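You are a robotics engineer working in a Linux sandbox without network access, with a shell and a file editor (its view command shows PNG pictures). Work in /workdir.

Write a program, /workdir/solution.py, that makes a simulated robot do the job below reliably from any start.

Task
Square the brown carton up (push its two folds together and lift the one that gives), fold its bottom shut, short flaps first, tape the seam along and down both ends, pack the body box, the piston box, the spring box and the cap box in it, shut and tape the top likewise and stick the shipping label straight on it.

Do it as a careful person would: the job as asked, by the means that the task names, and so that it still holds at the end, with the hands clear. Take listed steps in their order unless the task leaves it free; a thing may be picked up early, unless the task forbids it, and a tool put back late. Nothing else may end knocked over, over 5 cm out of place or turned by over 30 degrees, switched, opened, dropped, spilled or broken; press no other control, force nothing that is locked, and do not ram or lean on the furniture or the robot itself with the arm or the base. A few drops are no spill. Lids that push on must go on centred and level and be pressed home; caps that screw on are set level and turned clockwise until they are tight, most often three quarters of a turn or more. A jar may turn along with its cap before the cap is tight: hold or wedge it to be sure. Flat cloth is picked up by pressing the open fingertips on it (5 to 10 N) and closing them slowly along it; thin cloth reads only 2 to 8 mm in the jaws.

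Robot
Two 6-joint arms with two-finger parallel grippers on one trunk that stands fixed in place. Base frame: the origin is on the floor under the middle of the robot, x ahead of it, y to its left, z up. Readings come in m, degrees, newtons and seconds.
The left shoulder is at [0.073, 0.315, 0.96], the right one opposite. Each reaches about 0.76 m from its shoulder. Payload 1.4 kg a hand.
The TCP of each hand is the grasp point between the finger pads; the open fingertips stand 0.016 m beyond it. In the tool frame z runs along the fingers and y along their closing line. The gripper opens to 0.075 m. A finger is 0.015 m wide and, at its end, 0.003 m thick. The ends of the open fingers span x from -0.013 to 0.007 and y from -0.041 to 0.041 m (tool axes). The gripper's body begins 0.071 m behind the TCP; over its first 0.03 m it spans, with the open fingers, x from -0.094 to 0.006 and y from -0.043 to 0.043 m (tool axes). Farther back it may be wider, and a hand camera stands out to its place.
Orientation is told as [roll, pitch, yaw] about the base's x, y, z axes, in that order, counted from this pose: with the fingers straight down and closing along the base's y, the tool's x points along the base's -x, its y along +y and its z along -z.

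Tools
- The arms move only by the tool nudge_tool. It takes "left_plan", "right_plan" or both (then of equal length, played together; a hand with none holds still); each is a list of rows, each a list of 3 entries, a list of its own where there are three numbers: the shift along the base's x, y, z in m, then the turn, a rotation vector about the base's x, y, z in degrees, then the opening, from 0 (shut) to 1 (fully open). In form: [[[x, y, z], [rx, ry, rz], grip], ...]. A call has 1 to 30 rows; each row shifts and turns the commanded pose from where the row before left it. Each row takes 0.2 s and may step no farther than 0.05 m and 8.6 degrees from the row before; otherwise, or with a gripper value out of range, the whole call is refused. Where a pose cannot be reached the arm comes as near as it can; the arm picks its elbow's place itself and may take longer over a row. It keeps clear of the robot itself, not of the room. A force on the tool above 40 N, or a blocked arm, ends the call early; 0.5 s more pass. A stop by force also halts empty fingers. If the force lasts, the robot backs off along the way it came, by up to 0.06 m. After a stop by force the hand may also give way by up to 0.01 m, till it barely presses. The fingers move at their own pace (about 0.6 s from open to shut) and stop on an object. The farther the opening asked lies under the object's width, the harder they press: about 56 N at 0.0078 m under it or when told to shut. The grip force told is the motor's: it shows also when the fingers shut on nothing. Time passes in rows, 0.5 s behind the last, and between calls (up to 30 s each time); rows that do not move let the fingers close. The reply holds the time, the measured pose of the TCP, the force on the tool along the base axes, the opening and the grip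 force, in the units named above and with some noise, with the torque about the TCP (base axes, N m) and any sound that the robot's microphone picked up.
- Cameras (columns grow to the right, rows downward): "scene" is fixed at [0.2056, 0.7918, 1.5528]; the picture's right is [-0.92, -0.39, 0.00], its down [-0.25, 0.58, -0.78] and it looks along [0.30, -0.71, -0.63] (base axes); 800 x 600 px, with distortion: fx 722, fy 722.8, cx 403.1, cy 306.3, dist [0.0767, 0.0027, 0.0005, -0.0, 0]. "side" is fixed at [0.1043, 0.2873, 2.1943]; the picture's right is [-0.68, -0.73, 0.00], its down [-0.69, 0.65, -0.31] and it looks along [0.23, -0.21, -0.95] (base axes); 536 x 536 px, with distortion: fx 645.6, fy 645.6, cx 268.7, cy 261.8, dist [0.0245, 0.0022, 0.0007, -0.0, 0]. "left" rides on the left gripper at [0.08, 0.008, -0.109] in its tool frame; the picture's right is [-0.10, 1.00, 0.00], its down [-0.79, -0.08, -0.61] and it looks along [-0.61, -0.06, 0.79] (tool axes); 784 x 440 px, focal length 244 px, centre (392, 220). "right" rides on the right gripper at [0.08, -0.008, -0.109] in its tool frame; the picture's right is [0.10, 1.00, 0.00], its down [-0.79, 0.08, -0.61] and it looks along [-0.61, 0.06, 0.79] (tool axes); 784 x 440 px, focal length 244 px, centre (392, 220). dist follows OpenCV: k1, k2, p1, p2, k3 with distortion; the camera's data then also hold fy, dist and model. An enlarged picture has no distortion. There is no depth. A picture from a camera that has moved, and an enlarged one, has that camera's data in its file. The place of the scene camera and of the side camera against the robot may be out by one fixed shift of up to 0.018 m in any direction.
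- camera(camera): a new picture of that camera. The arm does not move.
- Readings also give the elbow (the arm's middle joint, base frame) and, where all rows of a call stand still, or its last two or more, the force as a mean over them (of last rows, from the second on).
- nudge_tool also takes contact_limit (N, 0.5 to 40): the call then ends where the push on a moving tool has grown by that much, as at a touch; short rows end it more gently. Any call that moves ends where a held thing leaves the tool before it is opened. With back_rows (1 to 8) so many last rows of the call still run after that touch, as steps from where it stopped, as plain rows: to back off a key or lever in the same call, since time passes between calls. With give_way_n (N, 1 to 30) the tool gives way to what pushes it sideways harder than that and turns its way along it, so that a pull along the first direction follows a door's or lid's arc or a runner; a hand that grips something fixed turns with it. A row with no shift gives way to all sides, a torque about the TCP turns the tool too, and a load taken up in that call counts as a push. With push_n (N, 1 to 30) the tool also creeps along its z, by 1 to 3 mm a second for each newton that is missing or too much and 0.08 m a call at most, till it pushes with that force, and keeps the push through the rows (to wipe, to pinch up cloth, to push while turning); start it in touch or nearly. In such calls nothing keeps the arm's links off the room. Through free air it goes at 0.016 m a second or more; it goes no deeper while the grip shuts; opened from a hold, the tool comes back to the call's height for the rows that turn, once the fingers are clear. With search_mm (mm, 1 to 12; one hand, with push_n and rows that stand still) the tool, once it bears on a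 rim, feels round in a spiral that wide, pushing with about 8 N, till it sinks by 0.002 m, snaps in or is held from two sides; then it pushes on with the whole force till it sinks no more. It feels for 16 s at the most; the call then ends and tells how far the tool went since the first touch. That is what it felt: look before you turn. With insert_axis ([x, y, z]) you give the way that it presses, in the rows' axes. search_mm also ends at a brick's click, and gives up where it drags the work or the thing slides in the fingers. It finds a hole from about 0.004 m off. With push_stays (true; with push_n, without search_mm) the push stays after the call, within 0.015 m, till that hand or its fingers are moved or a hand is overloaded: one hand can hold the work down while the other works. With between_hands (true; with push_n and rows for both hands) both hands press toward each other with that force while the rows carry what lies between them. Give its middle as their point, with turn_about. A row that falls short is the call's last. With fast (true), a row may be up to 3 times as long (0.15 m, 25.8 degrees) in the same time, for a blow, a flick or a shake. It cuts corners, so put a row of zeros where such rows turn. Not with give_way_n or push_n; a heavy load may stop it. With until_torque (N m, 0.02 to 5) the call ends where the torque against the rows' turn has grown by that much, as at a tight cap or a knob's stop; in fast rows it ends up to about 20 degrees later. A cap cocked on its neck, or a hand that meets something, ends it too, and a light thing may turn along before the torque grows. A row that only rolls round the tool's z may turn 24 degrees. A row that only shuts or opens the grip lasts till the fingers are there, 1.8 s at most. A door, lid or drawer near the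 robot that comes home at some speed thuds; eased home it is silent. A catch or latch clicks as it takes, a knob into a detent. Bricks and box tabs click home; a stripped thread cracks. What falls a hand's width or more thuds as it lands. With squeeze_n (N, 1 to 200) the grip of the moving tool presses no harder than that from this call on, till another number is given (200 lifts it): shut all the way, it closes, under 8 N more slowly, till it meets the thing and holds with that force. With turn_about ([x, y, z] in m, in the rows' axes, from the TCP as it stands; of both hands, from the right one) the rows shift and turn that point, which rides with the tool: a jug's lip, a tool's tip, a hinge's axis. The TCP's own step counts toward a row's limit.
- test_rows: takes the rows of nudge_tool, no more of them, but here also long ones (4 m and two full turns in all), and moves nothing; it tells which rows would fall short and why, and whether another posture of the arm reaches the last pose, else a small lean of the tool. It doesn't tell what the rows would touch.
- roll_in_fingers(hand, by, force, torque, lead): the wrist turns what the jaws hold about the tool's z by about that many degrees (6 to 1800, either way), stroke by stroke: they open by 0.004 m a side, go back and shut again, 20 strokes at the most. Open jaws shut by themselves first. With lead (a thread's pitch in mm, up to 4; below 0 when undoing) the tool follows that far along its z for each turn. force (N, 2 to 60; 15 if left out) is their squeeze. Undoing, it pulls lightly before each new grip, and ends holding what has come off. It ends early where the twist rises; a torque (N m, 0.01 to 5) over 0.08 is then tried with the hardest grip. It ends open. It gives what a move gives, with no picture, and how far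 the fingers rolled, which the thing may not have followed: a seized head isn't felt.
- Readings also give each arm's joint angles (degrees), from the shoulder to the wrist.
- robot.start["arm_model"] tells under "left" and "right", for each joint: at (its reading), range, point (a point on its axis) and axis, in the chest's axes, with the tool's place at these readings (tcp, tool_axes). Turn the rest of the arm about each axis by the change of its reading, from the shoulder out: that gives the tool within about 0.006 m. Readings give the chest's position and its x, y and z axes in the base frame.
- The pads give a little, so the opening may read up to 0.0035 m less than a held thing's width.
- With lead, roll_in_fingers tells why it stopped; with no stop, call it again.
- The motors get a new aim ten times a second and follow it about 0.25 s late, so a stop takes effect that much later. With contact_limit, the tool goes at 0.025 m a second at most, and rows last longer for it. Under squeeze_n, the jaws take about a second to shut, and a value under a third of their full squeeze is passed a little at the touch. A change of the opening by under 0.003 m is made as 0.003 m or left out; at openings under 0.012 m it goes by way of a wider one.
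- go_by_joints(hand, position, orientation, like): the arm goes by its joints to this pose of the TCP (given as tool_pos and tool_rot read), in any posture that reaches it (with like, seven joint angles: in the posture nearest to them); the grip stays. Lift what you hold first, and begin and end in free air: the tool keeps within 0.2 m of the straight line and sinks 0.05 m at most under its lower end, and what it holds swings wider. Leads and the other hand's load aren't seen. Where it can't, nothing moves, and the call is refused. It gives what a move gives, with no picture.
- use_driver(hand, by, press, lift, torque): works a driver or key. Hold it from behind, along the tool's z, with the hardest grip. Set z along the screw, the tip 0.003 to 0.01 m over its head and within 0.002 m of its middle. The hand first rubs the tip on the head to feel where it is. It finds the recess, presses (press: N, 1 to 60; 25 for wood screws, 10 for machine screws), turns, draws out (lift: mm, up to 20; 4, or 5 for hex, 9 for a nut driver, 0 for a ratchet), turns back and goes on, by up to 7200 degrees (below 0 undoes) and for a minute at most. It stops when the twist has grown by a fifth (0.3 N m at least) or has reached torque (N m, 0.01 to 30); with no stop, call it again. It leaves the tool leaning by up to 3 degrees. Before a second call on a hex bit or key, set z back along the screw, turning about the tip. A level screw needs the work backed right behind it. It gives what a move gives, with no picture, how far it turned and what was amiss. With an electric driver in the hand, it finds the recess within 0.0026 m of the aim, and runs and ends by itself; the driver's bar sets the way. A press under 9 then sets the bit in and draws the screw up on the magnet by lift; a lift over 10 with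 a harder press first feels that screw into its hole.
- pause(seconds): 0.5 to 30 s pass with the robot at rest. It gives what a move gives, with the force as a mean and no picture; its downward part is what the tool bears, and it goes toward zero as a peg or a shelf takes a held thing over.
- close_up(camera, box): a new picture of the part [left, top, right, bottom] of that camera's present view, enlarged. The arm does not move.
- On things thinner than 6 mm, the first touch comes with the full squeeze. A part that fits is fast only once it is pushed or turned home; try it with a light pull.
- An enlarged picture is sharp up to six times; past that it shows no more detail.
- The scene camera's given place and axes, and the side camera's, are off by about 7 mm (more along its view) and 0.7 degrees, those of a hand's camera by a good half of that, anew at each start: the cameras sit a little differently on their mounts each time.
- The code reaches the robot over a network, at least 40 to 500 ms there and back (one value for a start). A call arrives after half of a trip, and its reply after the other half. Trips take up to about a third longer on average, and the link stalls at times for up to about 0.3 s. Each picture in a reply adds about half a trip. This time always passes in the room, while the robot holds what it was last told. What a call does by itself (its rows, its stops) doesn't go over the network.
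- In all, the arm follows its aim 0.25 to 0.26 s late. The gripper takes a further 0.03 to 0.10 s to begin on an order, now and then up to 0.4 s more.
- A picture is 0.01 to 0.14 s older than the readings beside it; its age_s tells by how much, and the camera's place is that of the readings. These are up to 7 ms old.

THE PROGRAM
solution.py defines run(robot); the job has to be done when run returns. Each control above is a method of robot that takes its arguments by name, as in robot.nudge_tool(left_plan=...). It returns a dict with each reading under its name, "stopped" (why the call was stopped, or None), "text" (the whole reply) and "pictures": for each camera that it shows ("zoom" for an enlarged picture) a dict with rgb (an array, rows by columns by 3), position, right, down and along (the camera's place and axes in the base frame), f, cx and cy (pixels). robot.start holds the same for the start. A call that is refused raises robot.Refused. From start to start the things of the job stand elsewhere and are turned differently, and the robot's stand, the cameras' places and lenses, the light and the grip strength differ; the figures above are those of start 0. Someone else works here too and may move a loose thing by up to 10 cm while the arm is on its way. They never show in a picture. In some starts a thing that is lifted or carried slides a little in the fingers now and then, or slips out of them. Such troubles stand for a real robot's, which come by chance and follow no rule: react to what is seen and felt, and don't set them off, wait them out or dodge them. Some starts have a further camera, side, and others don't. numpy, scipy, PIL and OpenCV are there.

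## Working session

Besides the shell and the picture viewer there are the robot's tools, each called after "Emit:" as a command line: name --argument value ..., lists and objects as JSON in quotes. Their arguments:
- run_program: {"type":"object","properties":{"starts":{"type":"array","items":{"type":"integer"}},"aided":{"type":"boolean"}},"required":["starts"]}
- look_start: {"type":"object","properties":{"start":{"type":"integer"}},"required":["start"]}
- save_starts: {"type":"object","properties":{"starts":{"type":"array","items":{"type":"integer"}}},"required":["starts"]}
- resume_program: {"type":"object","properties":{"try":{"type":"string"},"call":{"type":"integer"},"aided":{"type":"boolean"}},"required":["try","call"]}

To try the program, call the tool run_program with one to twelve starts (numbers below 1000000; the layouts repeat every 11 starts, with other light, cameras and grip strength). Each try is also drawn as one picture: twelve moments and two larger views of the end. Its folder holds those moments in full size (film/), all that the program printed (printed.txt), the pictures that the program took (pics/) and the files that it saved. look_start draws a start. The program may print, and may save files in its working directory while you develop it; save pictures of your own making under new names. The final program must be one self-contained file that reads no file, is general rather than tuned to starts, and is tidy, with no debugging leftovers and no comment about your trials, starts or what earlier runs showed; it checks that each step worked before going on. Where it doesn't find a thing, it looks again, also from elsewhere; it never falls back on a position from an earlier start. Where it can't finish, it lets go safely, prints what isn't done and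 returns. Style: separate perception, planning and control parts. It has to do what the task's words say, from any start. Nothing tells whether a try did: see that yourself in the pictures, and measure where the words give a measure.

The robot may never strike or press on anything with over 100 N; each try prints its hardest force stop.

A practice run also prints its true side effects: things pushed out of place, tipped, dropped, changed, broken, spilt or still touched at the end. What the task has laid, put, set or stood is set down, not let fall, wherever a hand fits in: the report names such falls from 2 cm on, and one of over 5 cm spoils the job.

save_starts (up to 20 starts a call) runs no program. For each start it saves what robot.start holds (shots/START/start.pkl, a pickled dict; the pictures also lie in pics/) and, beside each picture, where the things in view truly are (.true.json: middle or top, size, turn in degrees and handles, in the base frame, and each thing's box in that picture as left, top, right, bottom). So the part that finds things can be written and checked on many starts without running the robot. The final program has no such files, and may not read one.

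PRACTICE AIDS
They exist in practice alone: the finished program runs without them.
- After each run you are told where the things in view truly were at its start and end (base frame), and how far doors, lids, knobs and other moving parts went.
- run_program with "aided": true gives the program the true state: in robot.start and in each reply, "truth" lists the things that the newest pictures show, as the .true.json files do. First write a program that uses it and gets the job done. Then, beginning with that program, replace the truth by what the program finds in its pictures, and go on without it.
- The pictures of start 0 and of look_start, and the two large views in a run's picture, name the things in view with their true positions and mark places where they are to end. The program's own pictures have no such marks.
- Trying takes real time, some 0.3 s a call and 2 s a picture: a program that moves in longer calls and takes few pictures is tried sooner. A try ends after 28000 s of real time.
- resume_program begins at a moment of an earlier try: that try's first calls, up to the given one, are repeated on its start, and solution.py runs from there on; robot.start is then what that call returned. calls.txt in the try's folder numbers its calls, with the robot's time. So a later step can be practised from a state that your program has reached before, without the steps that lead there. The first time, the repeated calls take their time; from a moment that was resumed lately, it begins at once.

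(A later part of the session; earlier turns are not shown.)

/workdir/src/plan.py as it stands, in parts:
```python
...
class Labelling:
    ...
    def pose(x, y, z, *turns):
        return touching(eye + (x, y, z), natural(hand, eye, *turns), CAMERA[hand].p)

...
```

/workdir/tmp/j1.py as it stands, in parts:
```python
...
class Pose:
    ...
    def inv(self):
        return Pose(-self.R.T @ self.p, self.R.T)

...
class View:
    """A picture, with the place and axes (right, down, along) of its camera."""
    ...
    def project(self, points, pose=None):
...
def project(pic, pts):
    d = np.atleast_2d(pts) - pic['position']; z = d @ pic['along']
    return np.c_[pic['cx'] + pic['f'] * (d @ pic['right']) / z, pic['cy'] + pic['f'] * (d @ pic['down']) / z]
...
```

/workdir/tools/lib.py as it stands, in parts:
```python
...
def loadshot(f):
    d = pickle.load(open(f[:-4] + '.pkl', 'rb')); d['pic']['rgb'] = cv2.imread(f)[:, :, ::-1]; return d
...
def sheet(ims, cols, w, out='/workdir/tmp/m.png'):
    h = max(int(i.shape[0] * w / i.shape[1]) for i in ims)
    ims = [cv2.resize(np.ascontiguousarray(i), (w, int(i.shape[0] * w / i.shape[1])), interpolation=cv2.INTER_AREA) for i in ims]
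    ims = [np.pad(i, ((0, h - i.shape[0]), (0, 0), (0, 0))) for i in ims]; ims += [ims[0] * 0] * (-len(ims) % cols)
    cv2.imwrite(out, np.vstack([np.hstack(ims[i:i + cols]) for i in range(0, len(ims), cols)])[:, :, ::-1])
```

View /workdir/tmp/m.png

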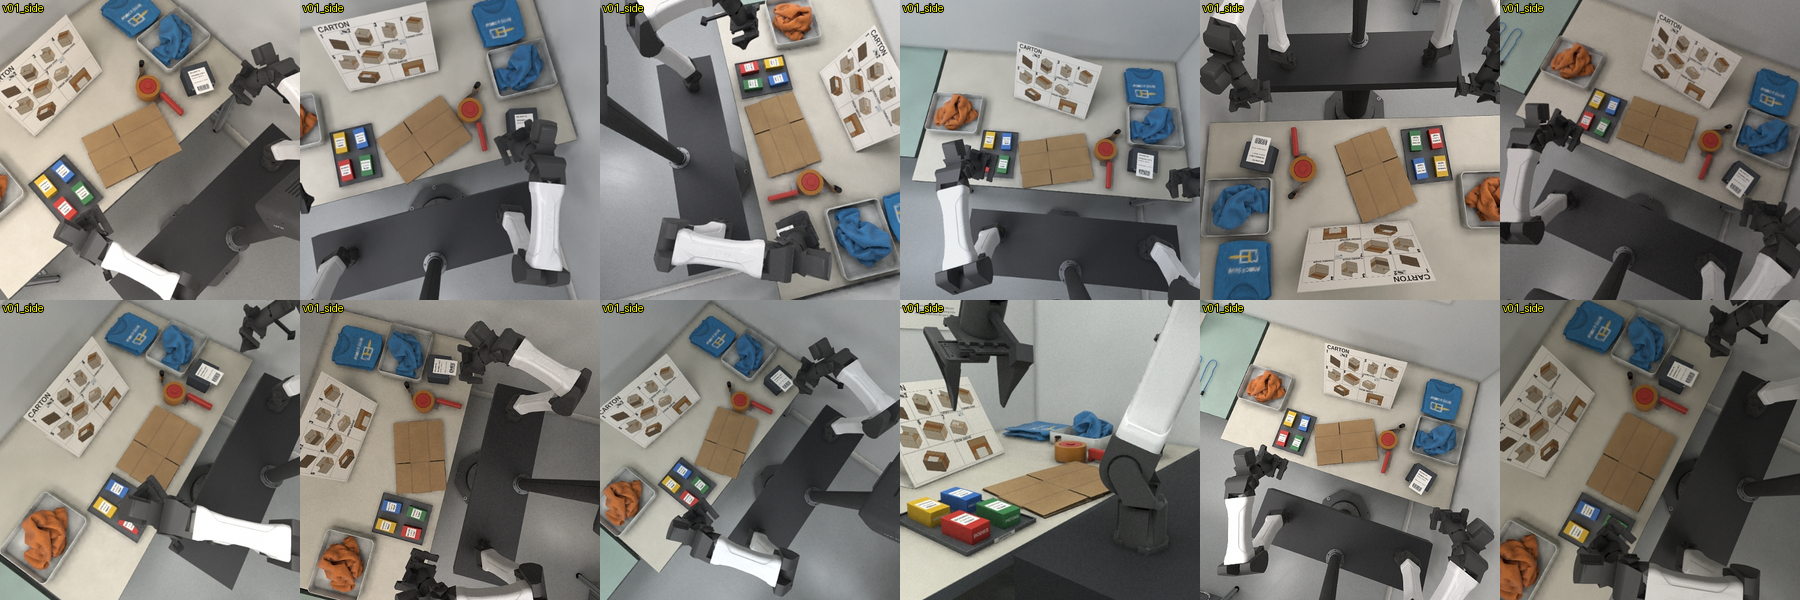

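View /workdir/tmp/m2.png

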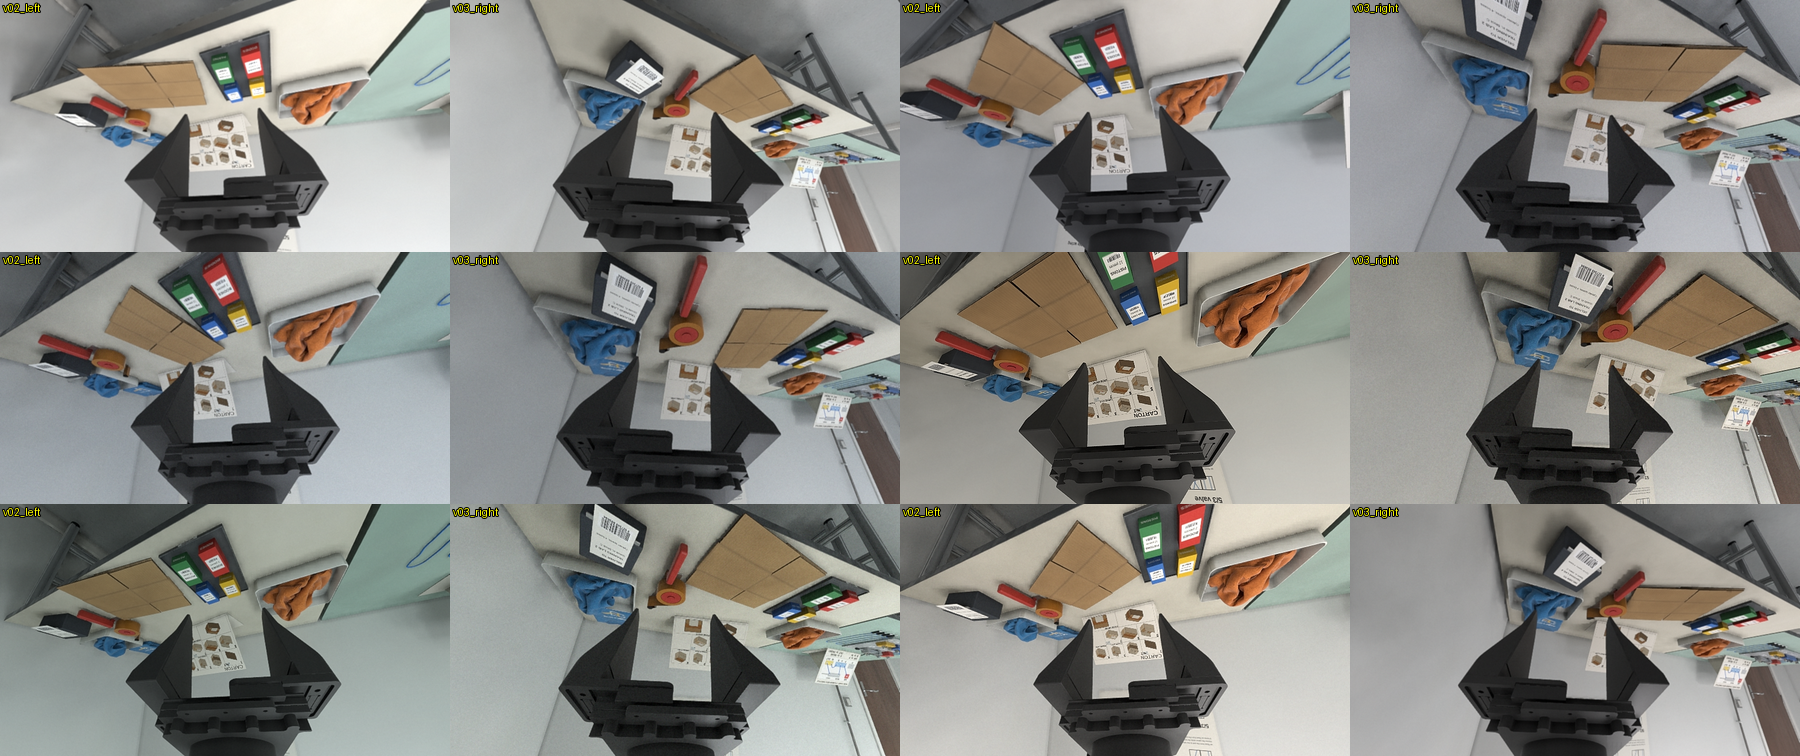

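```bash
cd /workdir && cat > tmp/a.py <<'E'
exec(open('/workdir/tools/lib.py').read())
for n in (0,4,9):
    T=loadshot(f'runs/067_start{n}/v31_right.png')['truth']
    for k,t in T.items():
        if 'flap' not in k and 'wall' not in k: print(n,k,{a:b for a,b in t.items() if a!='name'})
# closest views of things
ims=[]
for name,rad in (('red tape gun',0.19),('shipping label',0.11),('grey goods tray',0.16)):
    c=[]
    for n in (0,3,5,7,9):
        for f in sorted(glob.glob(f'runs/067_start{n}/v*_*t.png')):
            d=loadshot(f); T=loadshot(f'runs/067_start{n}/v31_right.png')['truth']; v=View(d['pic']); p=np.array(T[name]['centre'])
            l=v.pose.inv()*p; u=v.project(p)[0]
            if l[2]>0.1 and 200<u[0]<584 and 70<u[1]<170: c.append((np.linalg.norm(l),f,u,l[2],v))
    c.sort(key=lambda a:a[0])
    for _,f,u,z,v in c[:4]:
        s=rad*244/z; M=np.array([[225/s,0,225-u[0]*225/s],[0,225/s,200-u[1]*225/s]])
        ims.append(cv2.warpAffine(v.rgb,M,(450,400),flags=cv2.INTER_CUBIC)); print(f)
sheet(ims,4,450)
E
python3 tmp/a.py
```

```text
0 brown carton {'centre': [0.534, 0.087, 0.742], 'size': [0.21, 0.096, 0.004], 'yaw': -106.0, 'tilt': 0, 'foot_top_z': [0.74, 0.743]}
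0 body box {'centre': [0.487, 0.387, 0.762], 'size': [0.048, 0.088, 0.034], 'yaw': -88.0, 'tilt': 0, 'foot_top_z': [0.745, 0.779]}
0 inside {'top': [0.494, 0.098, 0.818], 'size': [0.198, 0.138], 'yaw': -106.0}
0 piston box {'centre': [0.487, 0.299, 0.762], 'size': [0.048, 0.088, 0.034], 'yaw': -93.0, 'tilt': 0, 'foot_top_z': [0.745, 0.779]}
0 spring box {'centre': [0.609, 0.387, 0.762], 'size': [0.048, 0.088, 0.034], 'yaw': -91.0, 'tilt': 0, 'foot_top_z': [0.745, 0.779]}
0 cap box {'centre': [0.609, 0.299, 0.762], 'size': [0.048, 0.088, 0.034], 'yaw': -87.0, 'tilt': 0, 'foot_top_z': [0.745, 0.779]}
0 shipping label {'centre': [0.503, -0.382, 0.815], 'size': [0.076, 0.114, 0.0], 'yaw': -115.0, 'tilt': 0, 'foot_top_z': [0.814, 0.816]}
0 label feeder {'centre': [0.526, -0.393, 0.777], 'size': [0.12, 0.118, 0.075], 'yaw': -115.0, 'tilt': 0, 'foot_top_z': [0.74, 0.815]}
0 grey goods tray {'centre': [0.548, 0.343, 0.745], 'size': [0.19, 0.25, 0.011], 'yaw': -90.0, 'tilt': 0, 'foot_top_z': [0.74, 0.751]}
0 red tape gun {'centre': [0.61, -0.216, 0.769], 'size': [0.307, 0.125, 0.058], 'yaw': -1.0, 'tilt': 0, 'foot_top_z': [0.74, 0.798], 'handles': [[0.517, -0.233, 0.769]]}
0 orange t-shirt {'centre': [0.751, 0.592, 0.78], 'corners': [[0.676, 0.687, 0.746], [0.755, 0.478, 0.752], [0.841, 0.538, 0.749], [0.763, 0.711, 0.752]], 'top_z': 0.858, 'own_corners': [[0.796, 0.532, 0.745], [0.748, 0.568, 0.745], [0.758, 0.69, 0.745], [0.835, 0.553, 0.745]], 'lies_open': 0.17, 'neck': [0.745, 0.616, 0.801]}
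0 shirt basket {'centre': [0.75, -0.465, 0.765], 'size': [0.27, 0.225, 0.05], 'yaw': -90.0, 'tilt': 0, 'foot_top_z': [0.74, 0.79]}
0 blue t-shirt {'centre': [0.752, -0.468, 0.78], 'corners': [[0.676, -0.373, 0.746], [0.756, -0.582, 0.752], [0.842, -0.522, 0.749], [0.763, -0.349, 0.752]], 'top_z': 0.858, 'own_corners': [[0.797, -0.528, 0.745], [0.748, -0.492, 0.745], [0.759, -0.37, 0.745], [0.835, -0.507, 0.745]], 'lies_open': 0.17, 'neck': [0.745, -0.444, 0.801]}
4 brown carton {'centre': [0.458, 0.032, 0.742], 'size': [0.21, 0.096, 0.004], 'yaw': 19.0, 'tilt': 0, 'foot_top_z': [0.74, 0.744]}
4 body box {'centre': [0.388, 0.326, 0.762], 'size': [0.048, 0.088, 0.034], 'yaw': -83.0, 'tilt': 0, 'foot_top_z': [0.745, 0.779]}
4 inside {'top': [0.471, -0.008, 0.819], 'size': [0.198, 0.138], 'yaw': 19.0}
4 piston box {'centre': [0.396, 0.239, 0.762], 'size': [0.048, 0.088, 0.034], 'yaw': -88.0, 'tilt': 0, 'foot_top_z': [0.745, 0.779]}
4 spring box {'centre': [0.51, 0.336, 0.762], 'size': [0.048, 0.088, 0.034], 'yaw': -86.0, 'tilt': 0, 'foot_top_z': [0.745, 0.779]}
4 cap box {'centre': [0.517, 0.249, 0.762], 'size': [0.048, 0.088, 0.034], 'yaw': -82.0, 'tilt': 0, 'foot_top_z': [0.745, 0.779]}
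4 shipping label {'centre': [0.424, -0.428, 0.815], 'size': [0.076, 0.114, 0.0], 'yaw': -103.0, 'tilt': 0, 'foot_top_z': [0.814, 0.816]}
4 grey goods tray {'centre': [0.453, 0.288, 0.745], 'size': [0.19, 0.25, 0.011], 'yaw': -85.0, 'tilt': 0, 'foot_top_z': [0.74, 0.751]}
4 label feeder {'centre': [0.449, -0.433, 0.777], 'size': [0.12, 0.118, 0.075], 'yaw': -103.0, 'tilt': 0, 'foot_top_z': [0.74, 0.815]}
4 red tape gun {'centre': [0.472, -0.261, 0.769], 'size': [0.307, 0.125, 0.058], 'yaw': 6.0, 'tilt': 0, 'foot_top_z': [0.74, 0.798], 'handles': [[0.381, -0.288, 0.769]]}
4 orange t-shirt {'centre': [0.651, 0.541, 0.78], 'corners': [[0.576, 0.637, 0.746], [0.655, 0.428, 0.752], [0.741, 0.488, 0.749], [0.663, 0.661, 0.752]], 'top_z': 0.858, 'own_corners': [[0.696, 0.482, 0.745], [0.648, 0.518, 0.745], [0.658, 0.64, 0.745], [0.735, 0.503, 0.745]], 'lies_open': 0.17, 'neck': [0.645, 0.566, 0.801]}
4 shirt basket {'centre': [0.65, -0.515, 0.765], 'size': [0.27, 0.225, 0.05], 'yaw': -90.0, 'tilt': 0, 'foot_top_z': [0.74, 0.79]}
4 blue t-shirt {'centre': [0.652, -0.519, 0.78], 'corners': [[0.576, -0.423, 0.746], [0.656, -0.632, 0.752], [0.742, -0.572, 0.749], [0.663, -0.399, 0.752]], 'top_z': 0.858, 'own_corners': [[0.697, -0.578, 0.745], [0.648, -0.542, 0.745], [0.659, -0.42, 0.745], [0.735, -0.557, 0.745]], 'lies_open': 0.17, 'neck': [0.645, -0.494, 0.801]}
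9 brown carton {'centre': [0.478, 0.003, 0.742], 'size': [0.21, 0.096, 0.004], 'yaw': -99.0, 'tilt': 0, 'foot_top_z': [0.74, 0.743]}
9 body box {'centre': [0.437, 0.287, 0.762], 'size': [0.048, 0.088, 0.034], 'yaw': -88.0, 'tilt': 0, 'foot_top_z': [0.745, 0.779]}
9 inside {'top': [0.436, 0.01, 0.818], 'size': [0.198, 0.138], 'yaw': -99.0}
9 piston box {'centre': [0.437, 0.199, 0.762], 'size': [0.048, 0.088, 0.034], 'yaw': -93.0, 'tilt': 0, 'foot_top_z': [0.745, 0.779]}
9 spring box {'centre': [0.559, 0.287, 0.762], 'size': [0.048, 0.088, 0.034], 'yaw': -91.0, 'tilt': 0, 'foot_top_z': [0.745, 0.779]}
9 cap box {'centre': [0.559, 0.199, 0.762], 'size': [0.048, 0.088, 0.034], 'yaw': -87.0, 'tilt': 0, 'foot_top_z': [0.745, 0.779]}
9 shipping label {'centre': [0.425, -0.48, 0.815], 'size': [0.076, 0.114, 0.0], 'yaw': -107.0, 'tilt': 0, 'foot_top_z': [0.814, 0.816]}
9 label feeder {'centre': [0.45, -0.487, 0.777], 'size': [0.12, 0.118, 0.075], 'yaw': -107.0, 'tilt': 0, 'foot_top_z': [0.74, 0.815]}
9 grey goods tray {'centre': [0.498, 0.243, 0.745], 'size': [0.19, 0.25, 0.011], 'yaw': -90.0, 'tilt': 0, 'foot_top_z': [0.74, 0.751]}
9 red tape gun {'centre': [0.573, -0.308, 0.769], 'size': [0.307, 0.125, 0.058], 'yaw': -2.0, 'tilt': 0, 'foot_top_z': [0.74, 0.798], 'handles': [[0.478, -0.322, 0.769]]}
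9 orange t-shirt {'centre': [0.702, 0.492, 0.78], 'corners': [[0.626, 0.587, 0.746], [0.705, 0.378, 0.752], [0.791, 0.438, 0.749], [0.713, 0.611, 0.752]], 'top_z': 0.858, 'own_corners': [[0.746, 0.432, 0.745], [0.698, 0.468, 0.745], [0.708, 0.59, 0.745], [0.785, 0.453, 0.745]], 'lies_open': 0.17, 'neck': [0.695, 0.516, 0.801]}
9 shirt basket {'centre': [0.7, -0.565, 0.765], 'size': [0.27, 0.225, 0.05], 'yaw': -90.0, 'tilt': 0, 'foot_top_z': [0.74, 0.79]}
9 blue t-shirt {'centre': [0.702, -0.568, 0.78], 'corners': [[0.626, -0.473, 0.746], [0.706, -0.682, 0.752], [0.792, -0.622, 0.749], [0.713, -0.449, 0.752]], 'top_z': 0.858, 'own_corners': [[0.747, -0.628, 0.745], [0.698, -0.592, 0.745], [0.709, -0.47, 0.745], [0.785, -0.607, 0.745]], 'lies_open': 0.17, 'neck': [0.695, -0.544, 0.801]}
runs/067_start7/v26_right.png
runs/067_start5/v18_right.png
runs/067_start0/v30_right.png
runs/067_start3/v19_right.png
runs/067_start3/v03_right.png
runs/067_start5/v03_right.png
runs/067_start7/v03_right.png
runs/067_start0/v22_right.png
runs/067_start3/v04_left.png
runs/067_start7/v04_left.png
runs/067_start0/v04_left.png
runs/067_start9/v06_left.png
```

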